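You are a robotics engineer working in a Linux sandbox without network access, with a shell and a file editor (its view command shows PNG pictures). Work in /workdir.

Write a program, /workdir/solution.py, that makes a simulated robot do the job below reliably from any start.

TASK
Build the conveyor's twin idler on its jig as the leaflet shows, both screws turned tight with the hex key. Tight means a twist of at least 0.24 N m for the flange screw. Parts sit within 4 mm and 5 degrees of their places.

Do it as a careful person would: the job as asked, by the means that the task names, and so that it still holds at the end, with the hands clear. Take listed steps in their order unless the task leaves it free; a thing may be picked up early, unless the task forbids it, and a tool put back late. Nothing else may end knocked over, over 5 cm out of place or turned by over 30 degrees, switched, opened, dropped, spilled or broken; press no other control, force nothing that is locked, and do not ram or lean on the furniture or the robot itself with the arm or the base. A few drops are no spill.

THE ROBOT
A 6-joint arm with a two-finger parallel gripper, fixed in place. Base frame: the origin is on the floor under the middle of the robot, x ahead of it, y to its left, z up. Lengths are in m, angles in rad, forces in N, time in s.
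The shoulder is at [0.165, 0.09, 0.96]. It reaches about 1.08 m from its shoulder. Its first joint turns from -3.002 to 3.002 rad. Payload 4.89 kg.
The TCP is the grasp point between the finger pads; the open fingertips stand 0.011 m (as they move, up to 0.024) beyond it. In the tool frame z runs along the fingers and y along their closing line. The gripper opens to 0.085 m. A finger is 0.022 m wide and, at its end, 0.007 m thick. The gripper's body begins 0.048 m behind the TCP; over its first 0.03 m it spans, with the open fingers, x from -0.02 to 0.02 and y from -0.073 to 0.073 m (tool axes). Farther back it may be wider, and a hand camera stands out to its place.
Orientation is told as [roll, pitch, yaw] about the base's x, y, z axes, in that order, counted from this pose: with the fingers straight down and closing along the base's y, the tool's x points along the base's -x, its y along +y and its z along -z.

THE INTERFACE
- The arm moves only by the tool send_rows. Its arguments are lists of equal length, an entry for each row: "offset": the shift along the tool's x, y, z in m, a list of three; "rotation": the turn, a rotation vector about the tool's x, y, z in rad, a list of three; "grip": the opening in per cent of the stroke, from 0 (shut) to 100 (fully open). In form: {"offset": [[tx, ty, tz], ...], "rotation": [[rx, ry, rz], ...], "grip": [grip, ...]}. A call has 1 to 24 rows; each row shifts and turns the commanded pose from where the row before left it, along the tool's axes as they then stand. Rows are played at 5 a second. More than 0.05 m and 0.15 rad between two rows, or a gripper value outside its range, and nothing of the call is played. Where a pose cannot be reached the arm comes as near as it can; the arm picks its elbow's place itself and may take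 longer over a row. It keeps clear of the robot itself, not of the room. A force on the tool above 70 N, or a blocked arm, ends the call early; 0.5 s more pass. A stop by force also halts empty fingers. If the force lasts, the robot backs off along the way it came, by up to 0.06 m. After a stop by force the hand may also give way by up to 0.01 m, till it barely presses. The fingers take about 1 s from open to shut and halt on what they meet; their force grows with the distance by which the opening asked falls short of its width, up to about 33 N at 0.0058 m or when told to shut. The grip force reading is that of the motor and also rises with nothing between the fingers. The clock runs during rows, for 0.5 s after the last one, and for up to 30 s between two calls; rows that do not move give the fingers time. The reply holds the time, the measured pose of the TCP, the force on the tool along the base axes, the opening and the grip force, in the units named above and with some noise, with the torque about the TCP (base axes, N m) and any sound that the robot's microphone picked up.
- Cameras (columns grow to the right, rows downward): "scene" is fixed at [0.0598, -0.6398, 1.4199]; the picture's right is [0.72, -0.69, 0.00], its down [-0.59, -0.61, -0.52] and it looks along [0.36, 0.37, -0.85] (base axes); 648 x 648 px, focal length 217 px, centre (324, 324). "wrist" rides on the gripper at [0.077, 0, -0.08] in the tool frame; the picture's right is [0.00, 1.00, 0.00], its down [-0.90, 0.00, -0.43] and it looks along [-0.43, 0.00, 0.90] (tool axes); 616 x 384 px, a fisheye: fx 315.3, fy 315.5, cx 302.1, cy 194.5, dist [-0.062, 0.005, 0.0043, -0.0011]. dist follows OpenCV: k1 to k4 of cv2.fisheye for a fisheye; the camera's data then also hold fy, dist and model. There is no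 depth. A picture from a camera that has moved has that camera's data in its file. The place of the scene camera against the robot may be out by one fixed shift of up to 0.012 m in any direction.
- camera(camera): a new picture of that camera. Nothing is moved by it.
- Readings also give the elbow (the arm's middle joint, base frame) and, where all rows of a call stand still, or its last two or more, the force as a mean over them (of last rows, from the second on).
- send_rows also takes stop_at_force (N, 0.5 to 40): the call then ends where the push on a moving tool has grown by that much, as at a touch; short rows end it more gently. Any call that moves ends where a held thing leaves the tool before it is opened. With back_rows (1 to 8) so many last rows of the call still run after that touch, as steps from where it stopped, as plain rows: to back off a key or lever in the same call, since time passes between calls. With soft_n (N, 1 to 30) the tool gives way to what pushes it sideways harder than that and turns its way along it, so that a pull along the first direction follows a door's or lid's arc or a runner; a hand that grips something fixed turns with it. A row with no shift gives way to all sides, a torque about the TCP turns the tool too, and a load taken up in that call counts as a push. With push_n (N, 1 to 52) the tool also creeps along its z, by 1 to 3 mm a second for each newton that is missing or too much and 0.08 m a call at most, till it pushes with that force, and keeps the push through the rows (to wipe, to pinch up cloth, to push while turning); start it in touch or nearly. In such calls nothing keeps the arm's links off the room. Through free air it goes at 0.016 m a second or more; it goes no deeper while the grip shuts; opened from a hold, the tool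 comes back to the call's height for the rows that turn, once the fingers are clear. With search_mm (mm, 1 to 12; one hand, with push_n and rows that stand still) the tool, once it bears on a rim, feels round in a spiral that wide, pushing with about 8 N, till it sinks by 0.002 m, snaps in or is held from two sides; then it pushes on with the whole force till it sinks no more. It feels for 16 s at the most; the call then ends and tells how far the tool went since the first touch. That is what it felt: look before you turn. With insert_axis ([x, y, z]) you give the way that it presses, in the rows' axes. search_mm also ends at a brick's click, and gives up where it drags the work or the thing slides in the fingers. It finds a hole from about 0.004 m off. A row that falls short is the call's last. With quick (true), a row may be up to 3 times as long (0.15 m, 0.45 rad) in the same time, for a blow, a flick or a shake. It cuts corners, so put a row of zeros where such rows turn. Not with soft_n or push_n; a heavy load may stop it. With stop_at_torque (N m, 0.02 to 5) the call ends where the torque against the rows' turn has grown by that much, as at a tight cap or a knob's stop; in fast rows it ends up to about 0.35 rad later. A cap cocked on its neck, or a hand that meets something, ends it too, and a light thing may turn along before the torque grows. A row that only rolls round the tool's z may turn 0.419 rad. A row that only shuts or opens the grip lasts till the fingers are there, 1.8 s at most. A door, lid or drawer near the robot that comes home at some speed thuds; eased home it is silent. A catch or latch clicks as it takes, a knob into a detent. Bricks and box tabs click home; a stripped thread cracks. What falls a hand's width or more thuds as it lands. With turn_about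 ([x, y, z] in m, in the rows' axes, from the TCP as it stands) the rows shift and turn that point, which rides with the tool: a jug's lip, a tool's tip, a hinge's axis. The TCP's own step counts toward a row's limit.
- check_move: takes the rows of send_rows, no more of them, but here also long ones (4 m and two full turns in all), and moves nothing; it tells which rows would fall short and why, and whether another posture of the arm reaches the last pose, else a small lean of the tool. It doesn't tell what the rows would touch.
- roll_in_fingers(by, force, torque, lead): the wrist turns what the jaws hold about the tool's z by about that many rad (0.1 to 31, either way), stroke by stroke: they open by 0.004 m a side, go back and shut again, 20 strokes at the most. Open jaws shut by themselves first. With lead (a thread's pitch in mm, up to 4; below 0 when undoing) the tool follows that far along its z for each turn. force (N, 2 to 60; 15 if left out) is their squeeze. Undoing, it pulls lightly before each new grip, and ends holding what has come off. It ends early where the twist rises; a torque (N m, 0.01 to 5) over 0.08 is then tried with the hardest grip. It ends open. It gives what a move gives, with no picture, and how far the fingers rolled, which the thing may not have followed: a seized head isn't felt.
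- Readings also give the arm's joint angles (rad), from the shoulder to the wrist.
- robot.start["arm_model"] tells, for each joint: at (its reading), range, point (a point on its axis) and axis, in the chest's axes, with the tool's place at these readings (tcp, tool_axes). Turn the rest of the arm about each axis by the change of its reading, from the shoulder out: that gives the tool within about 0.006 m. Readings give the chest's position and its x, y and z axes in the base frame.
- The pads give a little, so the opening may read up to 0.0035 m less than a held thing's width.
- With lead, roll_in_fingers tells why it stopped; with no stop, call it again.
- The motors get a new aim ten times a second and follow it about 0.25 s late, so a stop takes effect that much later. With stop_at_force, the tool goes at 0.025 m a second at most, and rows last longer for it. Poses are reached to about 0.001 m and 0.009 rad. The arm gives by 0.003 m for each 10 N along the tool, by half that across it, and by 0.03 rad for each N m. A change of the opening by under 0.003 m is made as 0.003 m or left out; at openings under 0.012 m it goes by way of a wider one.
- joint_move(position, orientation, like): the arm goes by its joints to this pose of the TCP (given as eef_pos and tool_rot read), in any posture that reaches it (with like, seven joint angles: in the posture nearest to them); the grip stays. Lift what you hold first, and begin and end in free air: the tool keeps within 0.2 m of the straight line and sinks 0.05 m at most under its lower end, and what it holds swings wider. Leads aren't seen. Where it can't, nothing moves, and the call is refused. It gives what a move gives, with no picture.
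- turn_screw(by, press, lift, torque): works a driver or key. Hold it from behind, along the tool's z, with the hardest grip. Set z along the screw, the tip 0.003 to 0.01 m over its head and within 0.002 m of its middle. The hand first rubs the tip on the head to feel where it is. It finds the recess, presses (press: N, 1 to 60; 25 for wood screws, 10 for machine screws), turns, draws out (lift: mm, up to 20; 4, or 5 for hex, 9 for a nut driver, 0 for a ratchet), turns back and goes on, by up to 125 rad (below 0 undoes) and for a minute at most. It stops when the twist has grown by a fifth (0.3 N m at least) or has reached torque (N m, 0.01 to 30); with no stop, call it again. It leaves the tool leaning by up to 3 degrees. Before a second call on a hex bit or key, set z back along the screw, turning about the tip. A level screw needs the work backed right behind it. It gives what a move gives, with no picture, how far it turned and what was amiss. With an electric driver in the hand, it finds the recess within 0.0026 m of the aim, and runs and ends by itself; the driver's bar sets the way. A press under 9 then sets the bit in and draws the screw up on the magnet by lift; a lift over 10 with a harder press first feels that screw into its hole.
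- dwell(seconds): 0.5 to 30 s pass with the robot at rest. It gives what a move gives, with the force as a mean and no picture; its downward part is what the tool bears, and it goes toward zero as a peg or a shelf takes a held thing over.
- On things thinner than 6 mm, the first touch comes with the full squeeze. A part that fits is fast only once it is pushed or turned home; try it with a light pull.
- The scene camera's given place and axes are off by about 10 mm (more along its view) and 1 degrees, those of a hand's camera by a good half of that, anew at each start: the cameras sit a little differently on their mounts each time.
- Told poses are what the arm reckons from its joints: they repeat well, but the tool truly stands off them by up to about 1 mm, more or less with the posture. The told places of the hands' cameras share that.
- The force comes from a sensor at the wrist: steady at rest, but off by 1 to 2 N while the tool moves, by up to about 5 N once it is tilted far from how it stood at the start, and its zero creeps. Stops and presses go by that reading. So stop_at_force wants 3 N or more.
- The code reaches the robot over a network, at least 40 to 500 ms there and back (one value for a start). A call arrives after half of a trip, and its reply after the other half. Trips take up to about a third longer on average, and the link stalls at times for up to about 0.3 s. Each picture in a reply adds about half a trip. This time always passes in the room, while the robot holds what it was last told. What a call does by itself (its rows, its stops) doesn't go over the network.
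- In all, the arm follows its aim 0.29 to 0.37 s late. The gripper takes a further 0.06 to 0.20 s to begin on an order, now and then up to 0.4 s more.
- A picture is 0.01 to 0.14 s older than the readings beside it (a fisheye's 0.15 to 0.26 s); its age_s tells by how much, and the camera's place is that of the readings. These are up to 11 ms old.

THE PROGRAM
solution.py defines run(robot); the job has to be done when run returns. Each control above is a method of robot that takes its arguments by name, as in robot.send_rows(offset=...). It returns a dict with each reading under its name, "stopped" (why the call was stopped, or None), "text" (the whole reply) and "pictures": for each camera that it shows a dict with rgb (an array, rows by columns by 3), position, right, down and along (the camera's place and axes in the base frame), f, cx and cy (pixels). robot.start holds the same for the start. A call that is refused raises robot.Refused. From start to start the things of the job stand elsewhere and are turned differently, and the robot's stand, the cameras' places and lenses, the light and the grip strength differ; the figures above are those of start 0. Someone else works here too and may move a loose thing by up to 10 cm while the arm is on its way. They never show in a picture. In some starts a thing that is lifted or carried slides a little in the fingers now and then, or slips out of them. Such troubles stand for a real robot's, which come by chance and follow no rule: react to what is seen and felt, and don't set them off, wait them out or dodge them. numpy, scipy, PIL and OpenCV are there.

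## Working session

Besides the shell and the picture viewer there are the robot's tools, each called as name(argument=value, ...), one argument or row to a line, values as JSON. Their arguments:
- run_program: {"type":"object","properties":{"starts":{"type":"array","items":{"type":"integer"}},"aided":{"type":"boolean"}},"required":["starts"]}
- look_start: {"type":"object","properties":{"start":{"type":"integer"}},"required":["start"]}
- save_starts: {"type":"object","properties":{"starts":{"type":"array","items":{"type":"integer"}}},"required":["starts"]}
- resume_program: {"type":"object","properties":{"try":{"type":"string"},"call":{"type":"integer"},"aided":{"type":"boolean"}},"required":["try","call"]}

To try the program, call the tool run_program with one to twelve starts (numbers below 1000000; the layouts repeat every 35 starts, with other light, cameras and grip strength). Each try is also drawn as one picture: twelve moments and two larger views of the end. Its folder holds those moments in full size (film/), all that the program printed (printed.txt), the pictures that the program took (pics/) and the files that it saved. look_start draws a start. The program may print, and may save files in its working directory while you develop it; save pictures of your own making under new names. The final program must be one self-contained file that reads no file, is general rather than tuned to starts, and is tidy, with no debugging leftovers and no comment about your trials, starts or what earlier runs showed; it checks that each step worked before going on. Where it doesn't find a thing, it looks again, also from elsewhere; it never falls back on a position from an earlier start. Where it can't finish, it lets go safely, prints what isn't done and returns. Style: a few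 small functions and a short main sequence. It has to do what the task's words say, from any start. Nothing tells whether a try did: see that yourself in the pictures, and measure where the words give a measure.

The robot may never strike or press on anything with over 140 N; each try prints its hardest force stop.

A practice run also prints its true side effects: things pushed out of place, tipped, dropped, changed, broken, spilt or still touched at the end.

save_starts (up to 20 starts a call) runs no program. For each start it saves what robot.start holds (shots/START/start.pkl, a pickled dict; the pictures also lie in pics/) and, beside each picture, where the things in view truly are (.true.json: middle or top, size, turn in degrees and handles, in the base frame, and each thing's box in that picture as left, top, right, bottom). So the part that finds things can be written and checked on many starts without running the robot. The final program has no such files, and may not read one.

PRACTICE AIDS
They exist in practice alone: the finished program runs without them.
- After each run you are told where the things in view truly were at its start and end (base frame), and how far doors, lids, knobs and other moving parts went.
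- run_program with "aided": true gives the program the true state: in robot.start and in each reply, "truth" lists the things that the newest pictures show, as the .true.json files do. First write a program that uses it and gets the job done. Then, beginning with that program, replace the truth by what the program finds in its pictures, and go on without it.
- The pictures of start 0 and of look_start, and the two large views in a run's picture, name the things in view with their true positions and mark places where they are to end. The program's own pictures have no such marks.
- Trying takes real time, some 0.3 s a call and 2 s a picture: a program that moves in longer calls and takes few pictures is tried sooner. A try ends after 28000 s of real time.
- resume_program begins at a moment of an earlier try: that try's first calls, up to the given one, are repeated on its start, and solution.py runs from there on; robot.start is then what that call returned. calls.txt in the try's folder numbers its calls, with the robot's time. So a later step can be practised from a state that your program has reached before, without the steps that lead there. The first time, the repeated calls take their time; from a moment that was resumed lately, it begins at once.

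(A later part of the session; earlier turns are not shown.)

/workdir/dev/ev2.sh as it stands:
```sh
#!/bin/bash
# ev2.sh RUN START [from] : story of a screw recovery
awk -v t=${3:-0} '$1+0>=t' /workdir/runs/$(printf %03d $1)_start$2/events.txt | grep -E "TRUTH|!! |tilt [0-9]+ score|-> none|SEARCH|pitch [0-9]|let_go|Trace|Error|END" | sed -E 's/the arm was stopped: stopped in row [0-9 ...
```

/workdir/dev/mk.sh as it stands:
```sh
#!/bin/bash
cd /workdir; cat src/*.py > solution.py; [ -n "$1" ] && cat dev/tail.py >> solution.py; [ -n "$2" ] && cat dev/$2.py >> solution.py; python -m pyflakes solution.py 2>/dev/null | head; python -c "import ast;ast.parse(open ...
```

```bash
cd /workdir && cat src/f_job.py
```

```text
# ------------------------------------------------------------------------------------- looking round

def find_bench(arm):
    """Looks down from ever farther round the robot till the bench shows."""
    x, y, _ = arm.tool[:3, 3] - arm.shoulder
    for radius, azimuth in product((0.5, 0.6), np.arctan2(y, x) + np.array([0, 0.45, -0.45, 0.9, -0.9, 1.35, -1.35])):
        tool = upright(arm.shoulder + [radius * np.cos(azimuth), radius * np.sin(azimuth), 0.16], azimuth)
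        if arm.can_go(tool):
            arm.move(tool)
            bench = sight_bench(arm.look())
            if bench is not None:
                arm.bench = bench
                return
    raise Setback("the jig is nowhere to be seen")


def views_of(cell, targets, spins, least_leans, away):
    """Views of the targets from this far away, leaning no more than the arm's reach asks."""
    arm, views = cell.arm, []
    arm.opening = STROKE
    for target, spin, least_lean in zip(targets, spins, least_leans):
        out = unit((target - arm.shoulder) * (1 - UP))
        for aside, lean in product((0, 0.3, 0.6), np.arange(least_lean, 0.9, 0.07)):
            tool = (pose(target, lean * np.cross(out, UP) - aside * out)
                    @ upright(away * UP, np.arctan2(out[1], out[0]) + spin))
            if cell.has_room(raised(tool, np.arange(0, 0.12, 0.015)), 0.008, STROKE) and (stops := cell.route(tool)):
                cell.follow(stops)
                views.append(arm.look())
                break
    return views


def survey(cell):
    """Takes views of the whole bench in three rows, each turned against the one before and against last time."""
    xs = np.linspace(-0.35, 0.29, 5)
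    targets = np.c_[np.r_[xs, xs[::-1], xs], np.repeat([0.12, -0.02, -0.16], 5), np.zeros(15)]
    cell.spin = -cell.spin
    cell.views = views_of(cell, targets, cell.spin * (-1) ** np.arange(15), np.repeat([-0.25, 0, 0.3], 5), 0.22)


def settle_bench(arm, views):
    """Calibrates the camera on these views and fits the bench frame to them; tells whether they agree."""
    for reach in (0.008, 0.002):
        calibrated = calibrate(arm.camera, views)
        fits = [fit(BENCH_EDGES, views, np.eye(4), reach * np.array([1, 1, 1, 0, 0, 2]), reach) for _ in range(3)]
        change, score = max(fits, key=lambda found: found[1])
        arm.bench = arm.bench @ change
        for view in views:
            view.tool = inverse(change) @ view.tool
    return calibrated and score > 0.25


def examine(cell, guess):
    """Looks closely from four sides at a thing that may lie anyhow; None if it is not there."""
    cell.loose.append(guess)
    views = views_of(cell, [guess.middle] * 4, (-2.2, -0.75, 0.75, 2.2), [0] * 4, 0.1)
    cell.loose.remove(guess)
    part = locate_stray(guess.kind, views or cell.views, guess.middle, cell.solids())
    return part if part.score > STRAY else None


def find_stray(cell, kind):
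    """A thing of this kind that has fallen and lies anywhere on the bench; None if there is none."""
    known = cell.solids()
    guesses = [locate_stray(kind, cell.views, point, known) for point in patch_guesses(cell.views, kind, known)]
    guesses = sorted(guesses, key=lambda part: -part.score)[:3]
    parts = [examine(cell, part) for part in guesses if part.score > max(CLOSE, guesses[0].score - 0.12)]
    return max(filter(None, parts), key=lambda part: part.score, default=None)


def missing(cell):
    """The kinds of the things whose whereabouts are not known."""
    return Counter(part.kind for part in STACK + HOLDERS) - Counter(part.kind for part in (*cell.placed, *cell.loose))


def take_stock(cell):
    """Finds the leaflet and all that is still needed: flat on the bench, back in its holder, or fallen."""
    cell.leaflet, cell.loose = find_leaflet(cell.views) or cell.leaflet, []
    cell.loose = find_parts(cell.views, missing(cell).elements(), cell.solids())
    for home in HOLDERS:
        if home not in cell.placed and missing(cell)[home.kind]:
            is_there(cell, home)
    for kind in missing(cell).elements():
        cell.loose += filter(None, [find_stray(cell, kind)])


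def learn_bench(cell):
    find_bench(cell.arm)
    for _ in range(3):
        survey(cell)
        if settle_bench(cell.arm, cell.views):
            return take_stock(cell)
    raise Setback("the views of the bench do not agree")


def look_again(cell, part):
    """Corrects where the part lies by a close look, and gives the correction."""
    kind, level = part.kind, pose(part.frame[:3, 3])
    model = kind.edges if kind.edges and tilt_of(part.frame) < 0.8 else kind.contour
    spread = [0.003, 0.003, 0, 0, 0, 0.04 * (kind is BLOCK)]
    frame, score = fit(model, [cell.arm.look()], part.frame, spread, 0.003, level)
    if score < CLOSE:
        raise Setback(f"the {kind.name} is not where it was")
    change, part.frame = frame @ inverse(part.frame), frame
    return change


def feel_top(cell, aim):
    """Feels for the aim's top with the fingertips; gives how far above its place that is, or None."""
    arm = cell.arm
    arm.opening = 0.018 if aim.kind in (PULLEY, SHORT, LONG) else 0.0  # astride the shaft, or shut
    if (tool := cell.plan_touch(aim, arm.opening)) is None:
        return None
    cell.travel(hoisted(raised(tool, 0.02), SHAFT_TOP + 0.035))
    rise = (arm.tool - tool)[2, 3] if arm.feel(raised(tool, -0.007), 0.005) else None
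    arm.move(raised(arm.tool, 0.02), 0.01)
    return rise


def is_there(cell, aim):
    """Feels whether a thing is in this place, and notes it if so."""
    rise = feel_top(cell, aim)
    if rise is None or abs(rise) > 0.004:
        return False
    cell.placed.add(aim)
    return True


# ------------------------------------------------------------------------------------------ handling

def shove(cell, part):
    """Pushes a thing that the fingers cannot get round gently out into the open."""
    arm, stroke = cell.arm, cell.plan_shove(part)
    if stroke:
        arm.opening = 0.0
        cell.travel(raised(stroke[0], 0.03))
        if not arm.feel(stroke[0], 0.004):
            arm.feel(stroke[1], 0.004)
        arm.move(raised(arm.tool, 0.03), 0.01)


def reach_for(cell, parts):
    """Brings the open fingers over the part that is easiest to take, and gives the grasp."""
    for _ in range(3):
        grasp = cell.plan_grasp(parts)
        if grasp is None:
            for part in [part for part in parts if part not in HOLDERS][:1]:
                shove(cell, part)
            break
        cell.arm.opening = grasp.opening
        cell.travel(lifted(grasp))
        if grasp.part in HOLDERS or not cell.can_see(grasp.part):
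            return grasp
        tool = look_again(cell, grasp.part) @ grasp.tool
        if length((tool - grasp.tool)[:3, 3]) < 0.0025:
            return grasp._replace(tool=tool)
    raise Setback("what is needed next was not found in a place where the hand has room")


def check_hold(cell):
    if cell.arm.reply["width"] < cell.width - 0.004:
        raise Setback(f"the {cell.held.kind.name} has slipped out of the fingers")


def pick(cell, parts):
    """Takes one of these parts and lifts it; gives it as it lay."""
    arm, grasp = cell.arm, reach_for(cell, parts)
    part = grasp.part
    cell.placed.discard(part)
    arm.feel(grasp.tool, 0.004)
    if length((arm.tool - grasp.tool)[:3, 3]) > 0.004 or abs(arm.grip(0) - grasp.width + 0.001) > 0.004:
        raise Setback(f"the fingers did not get hold of the {part.kind.name}")
    cell.loose = [other for other in cell.loose if other is not part]
    cell.held, cell.width = Part(part.kind, inverse(grasp.tool) @ part.frame), arm.reply["width"]
    cell.held.frame[[0, 2], 3] = (inverse(arm.tool) @ part.frame)[[0, 2], 3]
    arm.move(lifted(grasp), 0.01)
    check_hold(cell)
    return part


def let_go(cell):
    arm = cell.arm
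    arm.grip(cell.letting_go()[1])
    cell.held = None
    arm.move(raised(arm.tool, 0.04), 0.015)


def park(cell):
    """Sets the held thing down on the bare bench, and gives it as it lies there."""
    arm, tool = cell.arm, cell.plan_parking()
    part = Part(cell.held.kind, tool @ cell.held.frame)
    cell.travel(raised(tool, 0.025))
    check_hold(cell)
    arm.feel(raised(tool, -0.004), force=4)
    let_go(cell)
    if not (part.kind.edges and tilt_of(part.frame) < 0.3) and not (part := examine(cell, part)):
        raise Setback("what was set down has rolled away")
    cell.loose.append(part)
    return part


def insert(cell, aim):
    """Lowers the held thing onto its shaft or into its hole, as far as the hand can take it, and lets go."""
    arm, foot = cell.arm, aim.frame[:3, 3] * (1 - UP)
    mouth = max(solid.corners[1, 2] for solid in FIXTURES if distance(solid, foot) < 0.04)
    depth = mouth + aim.kind.depth - aim.frame[2, 3]
    tool, short = cell.plan_placing(aim, depth - 0.003)
    deepest, enough = tool[2, 3] - 0.008 * (short == 0), tool[2, 3] + min(0.008, 0.6 * (depth - short))
    for aside in (0, 0.006, -0.006):
        cell.travel(pose(aside * unit(tool[:3, 0] * (1 - UP)) + (depth - short + 0.016) * UP) @ tool)
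        for searching in (False, True, True):
            check_hold(cell)
            if searching:
                arm.search()
            arm.feel(raised(arm.tool, deepest - arm.tool[2, 3]), force=10)
            check_hold(cell)
            if arm.tool[2, 3] < enough:
                return let_go(cell)
    raise Setback(f"the {aim.kind.name} does not go into its place")


def set_down(cell):
    """Puts the held thing into a free holder if it goes in, else onto the bench; gives it as it is there."""
    for home in HOLDERS:
        if home.kind is cell.held.kind and home not in cell.placed:
            with suppress(Setback):
                insert(cell, home)
                cell.placed.add(home)
                return home
    check_hold(cell)
    return park(cell)


def free_hand(cell):
    """Puts away what the hand still holds, and draws it up."""
    cell.arm.rest(1)
    cell.width = cell.arm.reply["width"]
    if cell.held and cell.width > 0.0045:
        set_down(cell)
    else:
        let_go(cell)
    cell.loose += [home for home in HOLDERS if home not in cell.placed]  # things may have fallen back into them


def clear_jig(cell):
    """Moves loose parts out of the way of the stack."""
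    zone = Solid(np.eye(4), box(SHAFTS, (0, 0), (SEAT - 0.002, 1)), 0.025)
    while in_way := [part for part in cell.loose if not are_clear(apply(part.frame, part.kind.points), 0, [zone])]:
        pick(cell, in_way)
        set_down(cell)


def take(cell, kind):
    """Gets a thing of this kind squarely into the hand; one that comes up askew is set down and taken again."""
    clear_jig(cell)
    parts = [part for part in cell.loose + [home for home in HOLDERS if home in cell.placed] if part.kind is kind]
    for _ in range(6):
        part, held = pick(cell, parts), cell.held
        if part in HOLDERS or kind.edges and tilt_of(held.frame) < SQUARE and length(held.middle[:2]) < 0.015:
            return
        parts = [set_down(cell)]
    raise Setback(f"the {kind.name} cannot be held squarely")


# ------------------------------------------------------------------------------------------- the job

def put(cell, aim):
    if not cell.held:
        take(cell, aim.kind)
    insert(cell, aim)


def turns_left(cell, screw):
    """Feels how high the screw stands, and gives how many turns it is from its seat."""
    rise = feel_top(cell, screw)
    if rise is None:
        raise Setback("the screw is not felt in its shaft")
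    return (screw.frame[2, 3] + rise - SEATED) / LEAD


def is_down(cell, screw):
    return turns_left(cell, screw) < 2


def run_down(cell, screw):
    """Spins the loose screw in with the fingertips till about one turn is left for the key."""
    arm, screw.frame = cell.arm, raised(screw.frame, SEATED + LEAD - screw.frame[2, 3])
    for _ in range(5):
        turns = turns_left(cell, screw) - 1
        if turns < 0.6:
            return
        arm.grip(0.022)
        arm.feel(raised(arm.tool, -0.02 - SCREW.height + 0.001), 0.004)
        arm.reply = arm.robot.roll_in_fingers(by=min(2 * np.pi * turns, 31), force=15, torque=0.07, lead=1000 * LEAD)
        arm.move(raised(arm.tool, 0.02), 0.01)


def twist(arm):
    """The torque with which the work resists a clockwise turn, read at rest."""
    arm.rest(0.5)
    return arm.reply["torque"][2]


def pull_tight(cell, idle, axis):
    """Turns the key on in small steps; tells whether the screw came tight before the wrist ran out of turn."""
    arm = cell.arm
    while twist(arm) - idle < TIGHT:
        if arm.posture(arm.tool).roll > 2.95:
            return False
        arm.roll(0.035, 0.04, axis)
        check_hold(cell)
    return True


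def tighten(cell, screw):
    """Turns the screw with the key, stroke by stroke, till it is tight."""
    arm, over = cell.arm, raised(screw.frame, KEY.depth)
    if not cell.held:
        take(cell, KEY)
    for _ in range(4):
        key = cell.held.frame
        tool = over @ pose(turn=(arm.posture(over @ inverse(key)).roll + 2.9) * UP) @ inverse(key)
        cell.travel(raised(tool, 0.016))
        idle = twist(arm)
        check_hold(cell)
        arm.feel(raised(tool, -0.008), force=4)
        key[2, 3] += max(0, (arm.tool - tool)[2, 3])  # a touch that comes early shows that the key has slid
        if arm.roll(5.4, 0.15, key[:3, 3], push_n=6, stop_at_torque=0.12) and pull_tight(cell, idle, key[:3, 3]):
            cell.tight.add(screw)
        check_hold(cell)
        arm.roll(-0.05, 0.05, key[:3, 3])
        arm.move(raised(arm.tool, 0.02), 0.005)
        if screw in cell.tight:
            return
    raise Setback("the key does not turn the screw tight")


def is_tight(cell, screw):
    return screw in cell.tight


def persist(cell, step, is_done, aim):
    """Does a step till its check holds. Before each new attempt it frees the hand and looks the bench over afresh."""
    for attempt in range(10):
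        try:
            if attempt:
                free_hand(cell)
                done = is_done(cell, aim)
                survey(cell)
                take_stock(cell)
                if done:
                    return
            step(cell, aim)
            if is_done(cell, aim):
                return
        except (Setback, cell.arm.robot.Refused) as setback:
            print(f"Setback: {setback}")
    raise Setback("too many setbacks")


def leaflet_steps():
    """The job in the leaflet's order: what to do, how to tell that it is done, and where."""
    screws = [Part(SCREW, pose((x, 0, SEATED + 6 * LEAD))) for x in SHAFTS]
    return [*[(put, is_there, aim) for aim in STACK],
            *[step for screw in screws for step in ((put, is_there, screw), (run_down, is_down, screw))],
            *[(tighten, is_tight, screw) for screw in screws],
            (put, is_there, KEY_AT_HOME),
            (put, is_there, Part(PIN, raised(STACK[-1].frame, PIN.height)))]


def run(robot):
    cell, steps = Cell(Arm(robot)), leaflet_steps()
    try:
        learn_bench(cell)
        while steps:
            persist(cell, *steps[0])
            steps.pop(0)
    except (Setback, robot.Refused) as reason:
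        print(f"Stopped: {reason}. Not done:", ", ".join(f"{step.__name__} {aim.kind.name}" for step, _, aim in steps))
    with suppress(Setback, robot.Refused):
        free_hand(cell)
```

```bash
cd /workdir/dev && cat t_dry.py && export OMP_NUM_THREADS=1 && (timeout 560 python t_dry.py 0 > /tmp/dry0.txt 2>&1 & timeout 560 python t_dry.py 1 > /tmp/dry1.txt 2>&1; wait); cut -c1-200 /tmp/dry0.txt | tail -25; cut -c1-200 /tmp/dry1.txt | tail -25
```

```text
# offline dry run of the planner over the whole job
from lib import *
import sys
for s in range(int(sys.argv[1]),35,2):
    c=fake_cell(s); arm=c.arm; out=[]; t0=time.time()
    def at(tool,w):
        T=arm.bench@tool; arm.reply=dict(arm.reply,eef_pos=T[:3,3],tool_rot=Rotation.from_matrix((T@FINGERS_DOWN)[:3,:3]).as_euler('xyz'),width=w)
    def pk(parts):
        g=c.plan_grasp(parts)
        if g is None: raise Setback('no grasp '+parts[0].kind.name)
        c.placed.discard(g.part); c.loose=[p for p in c.loose if p is not g.part]; c.held=Part(g.part.kind,inverse(g.tool)@g.part.frame); at(lifted(g),g.width-0.001); return g
    def prk():
        t=c.plan_parking(); p=Part(c.held.kind,t@c.held.frame); c.held=None; c.loose.append(p); at(raised(t,0.04),0.04); return p
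    try:
        zone = Solid(np.eye(4), box(SHAFTS, (0, 0), (SEAT - 0.002, 1)), 0.025)
        while iw:=[p for p in c.loose if not are_clear(apply(p.frame,p.kind.points),0,[zone])]: pk(iw); prk(); out.append('clear')
        for step,_,aim in leaflet_steps():
            if step is run_down: aim.frame=raised(aim.frame,-5*LEAD); continue
            K=KEY if step is tighten else aim.kind
            if not c.held:
                parts=[p for p in c.loose+[h for h in HOLDERS if h in c.placed] if p.kind is K]
                for n in range(4):
                    g=pk(parts)
                    if g.part in HOLDERS:
                        if tilt_of(c.held.frame)>0.01 or abs(c.held.frame[0,3])>0.001: out.append(f'{K.name} askew {tilt_of(c.held.frame):.2f} x {c.held.frame[0,3]:.3f}')
                        break
                    if tilt_of(c.held.frame)<SQUARE and length(c.held.middle[:2])<0.015: break
                    parts=[prk()]; out.append('p'+str(n))
            if step is tighten:
                over=raised(aim.frame,KEY.depth); key=c.held.frame
                tool = over @ pose(turn=(arm.posture(over @ inverse(key)).roll + 2.9) * UP) @ inverse(key)
                if abs(arm.posture(tool).roll+2.9)>0.02 or not c.has_room([tool@pose(turn=a*UP) for a in (0,1,2,3,4,5,5.8)],0.004,0.016): out.append('TIGHTEN?')
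                if s<2: out.append(f'keyz {key[2,3]:.4f}')
                continue
            mouth=max(x.corners[1,2] for x in FIXTURES if distance(x,aim.frame[:3,3]*(1-UP))<0.04); depth=mouth+K.depth-aim.frame[2,3]
            t,short=c.plan_placing(aim,depth-0.003); at(t,0.03); c.held=None
            if short and aim not in STACK[1:3]: out.append(f'{K.name} short {short}')
            tt=c.plan_touch(aim,0.018 if K in (PULLEY,SHORT,LONG) else 0.0); c.placed.add(aim)
            if tilt_of(tt)>0.1 and aim not in STACK[1:3]: out.append(f'pitch {K.name}')
    except Setback as e: out.append('!! '+str(e))
    print(s,' '.join(out),f'{time.time()-t0:.0f}s',flush=True)
0 p0 keyz -0.0061 keyz -0.0061 guard pin short 0.002 13s
2 clear p0 p0 p0 guard pin short 0.002 15s
4 p0 guard pin short 0.002 11s
6 p0 p0 p0 p0 guard pin short 0.002 20s
8 p0 p0 guard pin short 0.002 14s
10 clear p0 guard pin short 0.002 13s
12 p0 p0 p0 p0 guard pin short 0.002 12s
14 clear p0 p0 guard pin short 0.002 18s
16 p0 guard pin short 0.002 11s
18 guard pin short 0.002 12s
20 p0 p0 guard pin short 0.002 12s
22 p0 p0 p0 p0 guard pin short 0.002 12s
24 p0 p0 guard pin short 0.002 11s
26 p0 p0 guard pin short 0.002 11s
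28 guard pin short 0.002 11s
30 guard pin short 0.002 11s
32 p0 p0 guard pin short 0.002 11s
34 p0 p0 p0 guard pin short 0.002 12s
1 p0 p0 keyz -0.0061 keyz -0.0061 guard pin short 0.002 13s
3 p0 p0 guard pin short 0.002 12s
5 p0 guard pin short 0.002 12s
7 clear clear p0 guard pin short 0.002 13s
9 p0 p0 guard pin short 0.002 13s
11 clear p0 p0 p0 guard pin short 0.002 11s
13 p0 guard pin short 0.002 10s
15 p0 p0 p0 p0 p0 guard pin short 0.002 14s
17 p0 p0 guard pin short 0.002 13s
19 p0 guard pin short 0.002 12s
21 clear p0 p0 guard pin short 0.002 12s
23 guard pin short 0.002 11s
25 p0 p0 guard pin short 0.002 13s
27 p0 p0 guard pin short 0.002 17s
29 p0 guard pin short 0.002 11s
31 clear p0 guard pin short 0.002 14s
33 guard pin short 0.002 12s
```

run_program(
  starts=[100,101,102,103,104,105],
  aided=false,
)

```text
start 100: the program ran to its end; ended at 1165 s after 615 calls; force stops 0; side effects: none; picture: runs/027_start100/film.png
truly, at the start (base frame, m): bearing block middle [0.481, -0.433, 0.727], turned -137.0 degrees; belt pulley middle [0.74, 0.036, 0.726], turned -160.0 degrees; belt pulley middle [0.675, 0.09, 0.726], turned 150.0 degrees; short spacer middle [0.799, -0.033, 0.724], turned 86.0 degrees; short spacer middle [0.569, -0.141, 0.729], turned -53.0 degrees; belt pulley middle [0.549, 0.005, 0.726], turned -145.0 degrees; belt pulley middle [0.861, -0.127, 0.726], turned -49.0 degrees; long spacer middle [0.579, 0.067, 0.73], turned -74.0 degrees; long spacer middle [0.629, -0.284, 0.73], turned 100.0 degrees; belt pulley middle [0.541, -0.301, 0.73], turned 64.0 degrees; belt pulley middle [0.217, -0.325, 0.726], turned -138.0 degrees; bearing block middle [0.454, -0.123, 0.727], turned 91.0 degrees; guard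 pin middle [0.525, -0.045, 0.774], turned -135.0 degrees; flange screw middle [0.356, -0.236, 0.754], turned -135.0 degrees; flange screw middle [0.327, -0.264, 0.754], turned -135.0 degrees
truly, at the end (base frame, m): bearing block middle [0.54, -0.221, 0.826], turned -135.0 degrees; belt pulley middle [0.565, -0.196, 0.758], turned -170.0 degrees; belt pulley middle [0.514, -0.247, 0.78], turned 146.0 degrees; belt pulley middle [0.565, -0.196, 0.78], turned -148.0 degrees; belt pulley middle [0.514, -0.247, 0.758], turned -54.0 degrees; long spacer middle [0.565, -0.196, 0.797], turned -74.0 degrees; bearing block middle [0.54, -0.221, 0.745], turned 45.0 degrees; guard pin middle [0.54, -0.221, 0.795], turned -135.0 degrees; flange screw middle [0.514, -0.247, 0.833], turned -118.0 degrees; flange screw middle [0.565, -0.196, 0.833], turned -119.0 degrees; t-handle hex key middle [0.29, -0.301, 0.777], turned -45.0 degrees; leaflet middle [0.763, -0.439, 0.853], turned -126.0 degrees

start 101: the program ran to its end; ended at 1226 s after 678 calls; force stops 0; side effects: none; picture: runs/027_start101/film.png
truly, at the start (base frame, m): bearing block middle [0.237, -0.555, 0.741], turned -180.0 degrees; belt pulley middle [0.492, -0.495, 0.726], turned -109.0 degrees; belt pulley middle [0.356, -0.502, 0.726], turned 20.0 degrees; short spacer middle [0.426, -0.494, 0.724], turned 95.0 degrees; short spacer middle [0.494, -0.58, 0.73], turned -26.0 degrees; belt pulley middle [0.751, -0.475, 0.726], turned 178.0 degrees; belt pulley middle [0.264, -0.429, 0.729], turned -92.0 degrees; long spacer middle [0.537, -0.733, 0.73], turned -163.0 degrees; long spacer middle [0.587, -0.524, 0.736], turned 13.0 degrees; belt pulley middle [0.701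, -0.764, 0.726], turned 29.0 degrees; belt pulley middle [0.38, -0.682, 0.726], turned -100.0 degrees; bearing block middle [0.237, -0.621, 0.741], turned -180.0 degrees; guard pin middle [0.54, -0.453, 0.774], turned -180.0 degrees; flange screw middle [0.285, -0.468, 0.754], turned -180.0 degrees; flange screw middle [0.245, -0.468, 0.754], turned -180.0 degrees; t-handle hex key middle [0.195, -0.468, 0.776], turned -90.0 degrees
truly, at the end (base frame, m): bearing block middle [0.425, -0.588, 0.745], turned 180.0 degrees; belt pulley middle [0.461, -0.588, 0.78], turned -109.0 degrees; belt pulley middle [0.389, -0.588, 0.78], turned 19.0 degrees; belt pulley middle [0.389, -0.588, 0.758], turned -178.0 degrees; long spacer middle [0.389, -0.588, 0.797], turned -165.0 degrees; long spacer middle [0.461, -0.588, 0.797], turned 13.0 degrees; belt pulley middle [0.461, -0.588, 0.758], turned -94.0 degrees; bearing block middle [0.425, -0.588, 0.826], turned -180.0 degrees; guard pin middle [0.426, -0.588, 0.795], turned 180.0 degrees; flange screw middle [0.389, -0.588, 0.833], turned -170.0 degrees; flange screw middle [0.461, -0.588, 0.833], turned -161.0 degrees; t-handle hex key middle [0.197, -0.469, 0.777], turned -90.0 degrees; leaflet middle [0.412, -0.903, 0.853], turned 170.0 degrees
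Setback: the fingers did not get hold of the pulley

start 102: the program ran to its end; ended at 1556 s after 659 calls; force stops 0; side effects: none; picture: runs/027_start102/film.png
truly, at the start (base frame, m): bearing block middle [0.416, -0.437, 0.727], turned -178.0 degrees; belt pulley middle [0.761, -0.663, 0.726], turned 96.0 degrees; belt pulley middle [0.6, -0.721, 0.726], turned -48.0 degrees; short spacer middle [0.662, -0.493, 0.73], turned -171.0 degrees; short spacer middle [0.452, -0.508, 0.724], turned -1.0 degrees; belt pulley middle [0.381, -0.525, 0.726], turned -135.0 degrees; belt pulley middle [0.73, -0.442, 0.726], turned 137.0 degrees; long spacer middle [0.638, -0.43, 0.73], turned -165.0 degrees; long spacer middle [0.708, -0.684, 0.734], turned 30.0 degrees; belt pulley middle [0.746, -0.585, 0.726], turned 150.0 degrees; belt pulley middle [0.305, -0.7, 0.726], turned 95.0 degrees; bearing block middle [0.43, -0.71, 0.727], turned 7.0 degrees; guard pin middle [0.54, -0.453, 0.774], turned -180.0 degrees; flange screw middle [0.285, -0.468, 0.754], turned -180.0 degrees; flange screw middle [0.245, -0.468, 0.754], turned -180.0 degrees; t-handle hex key middle [0.195, -0.468, 0.776], turned -90.0 degrees
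truly, at the end (base frame, m): bearing block middle [0.425, -0.588, 0.745], turned 180.0 degrees; belt pulley middle [0.389, -0.588, 0.758], turned -43.0 degrees; belt pulley middle [0.389, -0.588, 0.78], turned -120.0 degrees; belt pulley middle [0.461, -0.588, 0.758], turned 132.0 degrees; long spacer middle [0.461, -0.588, 0.797], turned 29.0 degrees; belt pulley middle [0.461, -0.588, 0.78], turned 166.0 degrees; bearing block middle [0.426, -0.588, 0.826], turned 0.0 degrees; guard pin middle [0.425, -0.588, 0.795], turned -180.0 degrees; flange screw middle [0.389, -0.588, 0.833], turned -171.0 degrees; flange screw middle [0.461, -0.588, 0.833], turned -164.0 degrees; t-handle hex key middle [0.196, -0.468, 0.777], turned -90.0 degrees; leaflet middle [0.491, -0.896, 0.853], turned -175.0 degrees

start 103: the program ran to its end; ended at 1322 s after 591 calls; force stops 0; side effects: none; picture: runs/027_start103/film.png
truly, at the start (base frame, m): bearing block middle [0.02, -0.628, 0.731], turned -140.0 degrees; belt pulley middle [0.278, -0.588, 0.731], turned 63.0 degrees; belt pulley middle [0.587, -0.74, 0.726], turned 80.0 degrees; short spacer middle [0.243, -0.449, 0.724], turned 0.0 degrees; short spacer middle [0.335, -0.408, 0.724], turned 112.0 degrees; belt pulley middle [0.5, -0.378, 0.726], turned 130.0 degrees; belt pulley middle [0.415, -0.531, 0.732], turned 128.0 degrees; long spacer middle [0.542, -0.585, 0.736], turned -13.0 degrees; long spacer middle [0.56, -0.644, 0.734], turned -115.0 degrees; belt pulley middle [0.591, -0.386, 0.726], turned -92.0 degrees; belt pulley middle [0.157, -0.657, 0.726], turned -144.0 degrees; bearing block middle [0.282, -0.382, 0.727], turned 119.0 degrees; guard pin middle [0.44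, -0.403, 0.774], turned -180.0 degrees; flange screw middle [0.185, -0.418, 0.754], turned -180.0 degrees; flange screw middle [0.145, -0.418, 0.754], turned -180.0 degrees; t-handle hex key middle [0.095, -0.418, 0.776], turned -90.0 degrees
truly, at the end (base frame, m): bearing block middle [0.325, -0.538, 0.826], turned -180.0 degrees; belt pulley middle [0.289, -0.538, 0.78], turned 133.0 degrees; belt pulley middle [0.361, -0.538, 0.78], turned 137.0 degrees; belt pulley middle [0.361, -0.538, 0.758], turned -89.0 degrees; belt pulley middle [0.289, -0.538, 0.758], turned -121.0 degrees; bearing block middle [0.325, -0.538, 0.745], turned -180.0 degrees; guard pin middle [0.325, -0.538, 0.795], turned -180.0 degrees; flange screw middle [0.289, -0.538, 0.833], turned -156.0 degrees; flange screw middle [0.361, -0.538, 0.833], turned -161.0 degrees; t-handle hex key middle [0.095, -0.418, 0.777], turned -90.0 degrees; leaflet middle [0.262, -0.825, 0.853], turned 174.0 degrees

start 104: the program ran to its end; ended at 1531 s after 739 calls; force stops 0; side effects: none; picture: runs/027_start104/film.png
truly, at the start (base frame, m): bearing block middle [0.296, -0.655, 0.731], turned 103.0 degrees; belt pulley middle [0.678, -0.456, 0.726], turned -166.0 degrees; belt pulley middle [0.349, -0.475, 0.726], turned -131.0 degrees; short spacer middle [0.43, -0.444, 0.724], turned -141.0 degrees; short spacer middle [0.55, -0.693, 0.729], turned -61.0 degrees; belt pulley middle [0.713, -0.529, 0.726], turned -30.0 degrees; belt pulley middle [0.299, -0.539, 0.73], turned -7.0 degrees; long spacer middle [0.41, -0.497, 0.73], turned 50.0 degrees; long spacer middle [0.668, -0.749, 0.73], turned -36.0 degrees; belt pulley middle [0.598, -0.808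, 0.726], turned -178.0 degrees; bearing block middle [0.021, -0.667, 0.727], turned 91.0 degrees; guard pin middle [0.49, -0.453, 0.774], turned -180.0 degrees; flange screw middle [0.235, -0.468, 0.754], turned -180.0 degrees
truly, at the end (base frame, m): bearing block middle [0.375, -0.588, 0.826], turned 180.0 degrees; belt pulley middle [0.339, -0.588, 0.78], turned -172.0 degrees; belt pulley middle [0.411, -0.588, 0.78], turned -134.0 degrees; belt pulley middle [0.339, -0.588, 0.758], turned -25.0 degrees; belt pulley middle [0.411, -0.588, 0.758], turned 72.0 degrees; bearing block middle [0.375, -0.588, 0.745], turned -180.0 degrees; guard pin middle [0.375, -0.588, 0.795], turned -180.0 degrees; flange screw middle [0.339, -0.588, 0.833], turned -170.0 degrees; flange screw middle [0.411, -0.588, 0.833], turned -178.0 degrees; t-handle hex key middle [0.145, -0.468, 0.777], turned -90.0 degrees; leaflet middle [0.346, -0.901, 0.853], turned 175.0 degrees
Setback: the pulley is not where it was

start 105: the program ran to its end; ended at 1604 s after 699 calls; force stops 0; side effects: none; picture: runs/027_start105/film.png
truly, at the start (base frame, m): bearing block middle [0.269, -0.641, 0.733], turned -21.0 degrees; belt pulley middle [0.432, -0.736, 0.732], turned -56.0 degrees; belt pulley middle [0.67, -0.535, 0.726], turned -56.0 degrees; short spacer middle [0.442, -0.604, 0.724], turned 64.0 degrees; short spacer middle [0.525, -0.787, 0.73], turned 69.0 degrees; belt pulley middle [0.698, -0.717, 0.726], turned -145.0 degrees; belt pulley middle [0.525, -0.711, 0.732], turned -81.0 degrees; long spacer middle [0.296, -0.824, 0.73], turned -113.0 degrees; long spacer middle [0.708, -0.657, 0.73], turned -49.0 degrees; belt pulley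 middle [0.375, -0.805, 0.726], turned -142.0 degrees; belt pulley middle [0.305, -0.566, 0.726], turned 4.0 degrees; bearing block middle [0.095, -0.798, 0.73], turned 133.0 degrees; guard pin middle [0.49, -0.553, 0.774], turned -180.0 degrees; flange screw middle [0.235, -0.568, 0.754], turned -180.0 degrees; flange screw middle [0.195, -0.568, 0.754], turned -180.0 degrees; t-handle hex key middle [0.145, -0.568, 0.776], turned -90.0 degrees
truly, at the end (base frame, m): bearing block middle [0.375, -0.688, 0.745], turned 0.0 degrees; belt pulley middle [0.339, -0.688, 0.78], turned -57.0 degrees; belt pulley middle [0.411, -0.688, 0.758], turned -75.0 degrees; belt pulley middle [0.339, -0.688, 0.758], turned -135.0 degrees; belt pulley middle [0.411, -0.688, 0.78], turned 3.0 degrees; bearing block middle [0.375, -0.688, 0.826], turned -180.0 degrees; guard pin middle [0.376, -0.689, 0.795], turned 179.0 degrees; flange screw middle [0.339, -0.688, 0.833], turned -157.0 degrees; flange screw middle [0.411, -0.688, 0.833], turned -161.0 degrees; t-handle hex key middle [0.143, -0.569, 0.777], turned -90.0 degrees; leaflet middle [0.422, -0.967, 0.853], turned -179.0 degrees
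Setback: the pulley is not where it was
```

```bash
cd /workdir
mkdir -p keep && cp solution.py keep/sol_027.py && ls runs/027_start100 runs/027_start100/film && tail -5 runs/027_start100/calls.txt | cut -c1-250; for s in 100 101 102 103 104 105; do echo == $s; cat runs/027_start$s/printed.txt | cut -c1-200 | tail -4; done
```

```text
runs/027_start100:
calls.txt
film
film.png
pics
printed.txt
solution.py

runs/027_start100/film:
00_0s.png
01_35s.png
02_73s.png
03_129s.png
04_188s.png
05_263s.png
06_330s.png
07_457s.png
08_628s.png
09_869s.png
10_1033s.png
11_1165s.png
611 1159.8 s send_rows
612 1161.1 s send_rows
613 1162.7 s dwell
614 1163.8 s send_rows
615 1165.3 s send_rows
== 100
== 101
Setback: the fingers did not get hold of the pulley
== 102
== 103
== 104
Setback: the pulley is not where it was
== 105
Setback: the pulley is not where it was
```

View /workdir/runs/027_start104/film.png

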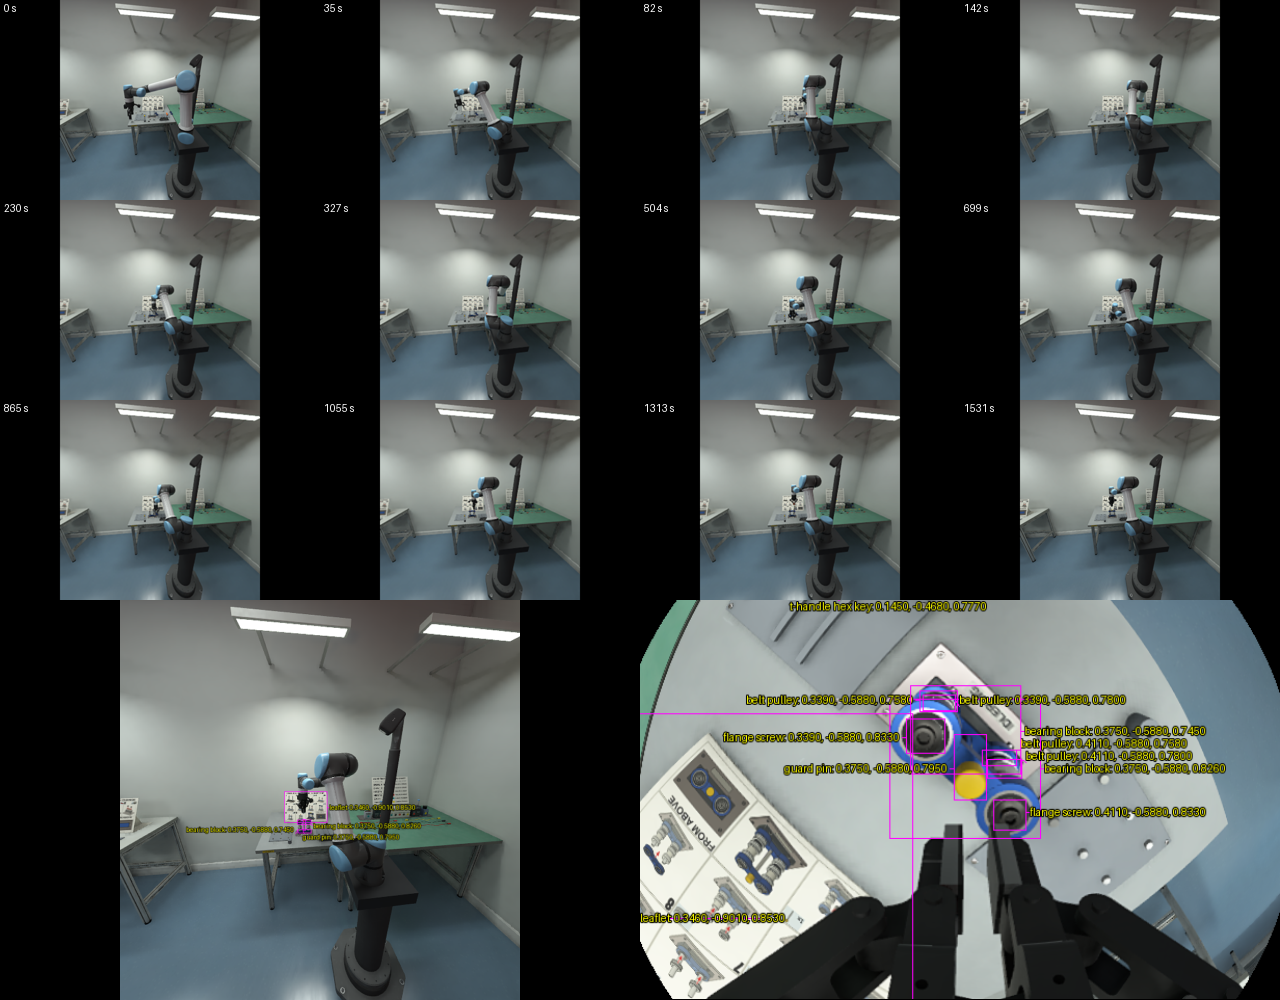

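```bash
cd /workdir && cat dev/screws.py && cat dev/ev3.sh && dev/mk.sh dev screws
```

```text
# ---- practice only: drop one screw over and over
def _drop(cell, rng, mode):
    arm = cell.arm
    if mode == "lift": arm.move(raised(arm.tool, rng.uniform(0, 0.08)) @ pose((rng.normal(0, 0.002), 0, 0)))
    else:
        T = arm.tool.copy(); T[:2, 3] *= rng.uniform(0.3, 1.0); T = hoisted(T, rng.uniform(0.09, 0.16))
        if cell.route(T): cell.travel(T)
    name = cell.held.kind.name
    _ev("DROP", name, mode, _state()); arm.grip(arm.reply["width"] + 0.02); arm.rest(1); arm.move(raised(arm.tool, 0.05)); arm.grip(0)
    t = arm.robot._r.camera(camera="scene").get("truth") or []
    P = [(_mm(apply(inverse(arm.bench), np.array([x["centre"]]))[0]).round().astype(int).tolist(), x["tilt"]) for x in t if name.split()[-1] in x["name"]]
    _ev("  TRUTH", P)
    if any(p[2] < -50 for p, _ in P): raise SystemError("floor")
def _run(robot):
    cell = Cell(Arm(robot)); learn_bench(cell); rng = np.random.default_rng(int(abs(cell.arm.bench[0, 3]) * 1e6))
    try:
        persist(cell, put, is_there, Part(SCREW, pose((SHAFTS[1], 0, SEATED + 6 * LEAD))))
        home = [h for h in HOLDERS[:2] if h in cell.placed][0]
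        while cell.arm.reply["clock"] < 1700:
            todo = [rng.choice(["lift", "way", "way"])]
            def step(cell, aim):
                if todo: take(cell, SCREW); _drop(cell, rng, todo.pop()); check_hold(cell)
                put(cell, aim)
            persist(cell, step, is_there, home); _ev("END cycle")
    except (SystemError, Setback) as e: _ev("END", repr(e))
#!/bin/bash
/workdir/dev/ev2.sh $1 $2 ${3:-140} | grep -v "let_go tcp\|w0.0\|-> none" | sed -E 's/^ *([0-9]+)\.[0-9] #([0-9]+)/\1#\2/; s/slack [0-9]+ //; s/tilt /t/; s/score /s/; s/pitch /p/; s/-> //; s/([0-9])\.[0-9]([] ])/\1\2/g; s/([0-9])\.([] ])/\1\2/g; s/\[ /[/g; s/\(\[3[56], -?0, 12[0-9]\], [0-9]\), //' | awk '{k=$0; sub(/^[0-9]+#[0-9]+ */,"",k); if(k!=p) print; p=k}'
1442 solution.py
```

run_program(
  starts=[23,24,25,26],
  aided=true,
)

```text
start 23: the program ran to its end; ended at 2283 s after 1454 calls; force stops 0; side effects: none; picture: runs/028_start23/film.png
truly, at the start (base frame, m): bearing block middle [0.103, -0.653, 0.74], turned 155.0 degrees; belt pulley middle [0.622, -0.478, 0.726], turned -154.0 degrees; belt pulley middle [0.237, -0.614, 0.732], turned 28.0 degrees; short spacer middle [0.243, -0.755, 0.724], turned -18.0 degrees; short spacer middle [0.644, -0.675, 0.724], turned -142.0 degrees; belt pulley middle [0.516, -0.481, 0.726], turned -170.0 degrees; belt pulley middle [0.63, -0.58, 0.726], turned -138.0 degrees; long spacer middle [0.47, -0.794, 0.73], turned 36.0 degrees; long spacer middle [0.327, -0.498, 0.73], turned 159.0 degrees; belt pulley middle [0.379, -0.765, 0.726], turned 96.0 degrees; belt pulley middle [0.262, -0.527, 0.726], turned 21.0 degrees; bearing block middle [0.449, -0.606, 0.736], turned 144.0 degrees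; guard pin middle [0.44, -0.503, 0.774], turned -180.0 degrees; flange screw middle [0.185, -0.518, 0.754], turned -180.0 degrees; flange screw middle [0.145, -0.518, 0.754], turned -180.0 degrees; t-handle hex key middle [0.095, -0.518, 0.776], turned -90.0 degrees
truly, at the end (base frame, m): bearing block middle [0.103, -0.653, 0.74], turned 155.0 degrees; belt pulley middle [0.622, -0.478, 0.726], turned -154.0 degrees; belt pulley middle [0.237, -0.614, 0.732], turned 28.0 degrees; short spacer middle [0.243, -0.755, 0.724], turned -18.0 degrees; short spacer middle [0.644, -0.675, 0.724], turned -142.0 degrees; belt pulley middle [0.516, -0.481, 0.726], turned -170.0 degrees; belt pulley middle [0.63, -0.58, 0.726], turned -138.0 degrees; long spacer middle [0.47, -0.794, 0.73], turned 36.0 degrees; long spacer middle [0.327, -0.498, 0.73], turned 159.0 degrees; belt pulley middle [0.379, -0.765, 0.726], turned 96.0 degrees; belt pulley middle [0.312, -0.549, 0.726], turned 18.0 degrees; bearing block middle [0.449, -0.606, 0.736], turned 144.0 degrees; guard pin middle [0.44, -0.503, 0.774], turned -180.0 degrees; flange screw middle [0.361, -0.638, 0.841], turned -177.0 degrees; flange screw middle [0.145, -0.518, 0.754], turned -173.0 degrees; t-handle hex key middle [0.095, -0.518, 0.776], turned -90.0 degrees
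Setback: the flange screw has slipped out of the fingers
Setback: the flange screw has slipped out of the fingers
Setback: the flange screw has slipped out of the fingers
Setback: the flange screw has slipped out of the fingers
Setback: the flange screw has slipped out of the fingers
Setback: the flange screw has slipped out of the fingers
Setback: the fingers did not get hold of the flange screw

start 24: the program ran to its end; ended at 2262 s after 1343 calls; force stops 0; side effects: none; picture: runs/028_start24/film.png
truly, at the start (base frame, m): bearing block middle [0.478, -0.509, 0.73], turned -151.0 degrees; belt pulley middle [0.701, -0.184, 0.726], turned -102.0 degrees; belt pulley middle [0.587, -0.263, 0.729], turned 45.0 degrees; short spacer middle [0.628, -0.191, 0.724], turned 79.0 degrees; short spacer middle [1.083, -0.179, 0.724], turned -66.0 degrees; belt pulley middle [0.82, -0.012, 0.726], turned 98.0 degrees; belt pulley middle [0.662, -0.118, 0.726], turned 137.0 degrees; long spacer middle [0.758, -0.205, 0.73], turned 150.0 degrees; long spacer middle [1.009, -0.09, 0.73], turned -80.0 degrees; belt pulley middle [0.932, -0.316, 0.726], turned 109.0 degrees; belt pulley middle [0.668, -0.287, 0.726], turned 64.0 degrees; bearing block middle [0.768, -0.394, 0.73], turned 48.0 degrees; guard pin middle [0.737, -0.115, 0.774], turned -135.0 degrees; flange screw middle [0.568, -0.306, 0.754], turned -135.0 degrees; flange screw middle [0.54, -0.334, 0.754], turned -135.0 degrees
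truly, at the end (base frame, m): bearing block middle [0.478, -0.509, 0.73], turned -151.0 degrees; belt pulley middle [0.701, -0.184, 0.726], turned -102.0 degrees; belt pulley middle [0.587, -0.263, 0.729], turned 45.0 degrees; short spacer middle [0.628, -0.191, 0.724], turned 79.0 degrees; belt pulley middle [0.82, -0.012, 0.726], turned 98.0 degrees; belt pulley middle [0.662, -0.118, 0.726], turned 137.0 degrees; long spacer middle [0.758, -0.205, 0.73], turned 150.0 degrees; long spacer middle [1.009, -0.09, 0.73], turned -80.0 degrees; belt pulley middle [0.932, -0.316, 0.726], turned 109.0 degrees; belt pulley middle [0.668, -0.287, 0.726], turned 64.0 degrees; bearing block middle [0.768, -0.394, 0.73], turned 48.0 degrees; guard pin middle [0.737, -0.115, 0.774], turned -135.0 degrees; flange screw middle [0.539, -0.334, 0.754], turned -7.0 degrees; t-handle hex key middle [0.504, -0.37, 0.776], turned -45.0 degrees
Setback: the flange screw has slipped out of the fingers
Setback: the flange screw has slipped out of the fingers
Setback: the flange screw has slipped out of the fingers
Setback: the flange screw has slipped out of the fingers
Setback: the flange screw cannot be held squarely
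Setback: the flange screw cannot be held squarely

start 25: the program ran to its end; ended at 3424 s after 2076 calls; force stops 0; side effects: none; picture: runs/028_start25/film.png
truly, at the start (base frame, m): bearing block middle [0.108, -0.605, 0.731], turned -65.0 degrees; belt pulley middle [0.493, -0.612, 0.726], turned -151.0 degrees; belt pulley middle [0.731, -0.681, 0.726], turned 35.0 degrees; short spacer middle [0.739, -0.608, 0.724], turned -178.0 degrees; short spacer middle [0.62, -0.523, 0.724], turned -156.0 degrees; belt pulley middle [0.689, -0.545, 0.726], turned 142.0 degrees; belt pulley middle [0.438, -0.545, 0.726], turned -87.0 degrees; long spacer middle [0.38, -0.784, 0.73], turned -66.0 degrees; long spacer middle [0.594, -0.673, 0.736], turned -66.0 degrees; belt pulley middle [0.58, -0.832, 0.726], turned 118.0 degrees; belt pulley middle [0.341, -0.52, 0.726], turned -134.0 degrees; bearing block middle [0.259, -0.767, 0.737], turned 98.0 degrees; guard pin middle [0.54, -0.553, 0.774], turned -180.0 degrees; flange screw middle [0.285, -0.568, 0.754], turned -180.0 degrees; flange screw middle [0.245, -0.568, 0.754], turned -180.0 degrees
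truly, at the end (base frame, m): bearing block middle [0.108, -0.605, 0.731], turned -65.0 degrees; belt pulley middle [0.493, -0.612, 0.726], turned -151.0 degrees; belt pulley middle [0.731, -0.681, 0.726], turned 35.0 degrees; short spacer middle [0.739, -0.608, 0.724], turned -178.0 degrees; short spacer middle [0.62, -0.523, 0.724], turned -156.0 degrees; belt pulley middle [0.689, -0.545, 0.726], turned 142.0 degrees; belt pulley middle [0.438, -0.545, 0.726], turned -87.0 degrees; long spacer middle [0.38, -0.784, 0.73], turned -66.0 degrees; long spacer middle [0.594, -0.673, 0.736], turned -66.0 degrees; belt pulley middle [0.58, -0.832, 0.726], turned 118.0 degrees; belt pulley middle [0.366, -0.572, 0.726], turned -139.0 degrees; bearing block middle [0.259, -0.767, 0.737], turned 98.0 degrees; guard pin middle [0.54, -0.553, 0.774], turned -180.0 degrees; flange screw middle [0.461, -0.688, 0.841], turned -157.0 degrees; t-handle hex key middle [0.195, -0.568, 0.776], turned -90.0 degrees; leaflet middle [0.466, -0.982, 0.853], turned 178.0 degrees
Setback: the flange screw has slipped out of the fingers
Setback: the flange screw has slipped out of the fingers
Setback: the flange screw has slipped out of the fingers
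Setback: the flange screw cannot be held squarely
Setback: the flange screw has slipped out of the fingers
Setback: what is needed next was not found in a place where the hand has room
Setback: what is needed next was not found in a place where the hand has room
Setback: what is needed next was not found in a place where the hand has room
Setback: what is needed next was not found in a place where the hand has room
Setback: what is needed next was not found in a place where the hand has room
Setback: the flange screw is not where it was
Setback: what is needed next was not found in a place where the hand has room
Setback: what is needed next was not found in a place where the hand has room
Setback: what is needed next was not found in a place where the hand has room

start 26: the program ran to its end; ended at 2938 s after 1515 calls; force stops 0; side effects: ir guard is still touched; picture: runs/028_start26/film.png
truly, at the start (base frame, m): bearing block middle [0.128, -0.619, 0.734], turned 90.0 degrees; belt pulley middle [0.631, -0.688, 0.732], turned 165.0 degrees; belt pulley middle [0.341, -0.683, 0.73], turned 169.0 degrees; short spacer middle [0.481, -0.767, 0.724], turned 26.0 degrees; short spacer middle [0.736, -0.747, 0.724], turned 23.0 degrees; belt pulley middle [0.727, -0.67, 0.726], turned 132.0 degrees; belt pulley middle [0.568, -0.597, 0.732], turned -125.0 degrees; long spacer middle [0.476, -0.678, 0.736], turned -27.0 degrees; long spacer middle [0.254, -0.771, 0.73], turned 136.0 degrees; belt pulley middle [0.645, -0.479, 0.726], turned -20.0 degrees; belt pulley middle [0.391, -0.481, 0.726], turned 136.0 degrees; bearing block middle [0.18, -0.752, 0.73], turned 90.0 degrees; guard pin middle [0.54, -0.503, 0.774], turned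 -180.0 degrees; flange screw middle [0.285, -0.518, 0.754], turned -180.0 degrees; flange screw middle [0.245, -0.518, 0.754], turned -180.0 degrees; t-handle hex key middle [0.195, -0.518, 0.776], turned -90.0 degrees
truly, at the end (base frame, m): bearing block middle [0.128, -0.619, 0.734], turned 90.0 degrees; belt pulley middle [0.631, -0.688, 0.732], turned 165.0 degrees; belt pulley middle [0.341, -0.683, 0.73], turned 169.0 degrees; short spacer middle [0.481, -0.767, 0.724], turned 26.0 degrees; short spacer middle [0.736, -0.747, 0.724], turned 23.0 degrees; belt pulley middle [0.727, -0.67, 0.726], turned 132.0 degrees; belt pulley middle [0.568, -0.597, 0.732], turned -125.0 degrees; long spacer middle [0.476, -0.678, 0.736], turned -27.0 degrees; long spacer middle [0.254, -0.771, 0.73], turned 136.0 degrees; belt pulley middle [0.645, -0.479, 0.726], turned -20.0 degrees; belt pulley middle [0.346, -0.535, 0.726], turned 131.0 degrees; bearing block middle [0.18, -0.752, 0.73], turned 90.0 degrees; guard pin middle [0.399, -0.466, 0.726], turned -134.0 degrees; flange screw middle [0.461, -0.638, 0.841], turned -175.0 degrees; leaflet middle [0.454, -0.924, 0.853], turned -175.0 degrees
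Setback: the flange screw has slipped out of the fingers
Setback: the flange screw has slipped out of the fingers
Setback: the flange screw has slipped out of the fingers
Setback: what is needed next was not found in a place where the hand has room
Setback: the fingers did not get hold of the flange screw
Setback: the fingers did not get hold of the flange screw
Setback: the fingers did not get hold of the flange screw
Setback: the fingers did not get hold of the flange screw
Setback: the fingers did not get hold of the flange screw
Setback: the fingers did not get hold of the flange screw
Setback: the fingers did not get hold of the flange screw
Setback: the fingers did not get hold of the flange screw
```

```bash
cd /workdir && for s in 24 26; do echo == $s; dev/ev3.sh 028 $s | cut -c1-150 | tail -48; done
```

```text
== 24
== 26/workdir/dev/ev2.sh: line 3: printf: 028: invalid octal number
awk: fatal: cannot open file `/workdir/runs/002_start24/events.txt' for reading: No such file or directory
/workdir/dev/ev2.sh: line 3: printf: 028: invalid octal number
awk: fatal: cannot open file `/workdir/runs/002_start26/events.txt' for reading: No such file or directory
```

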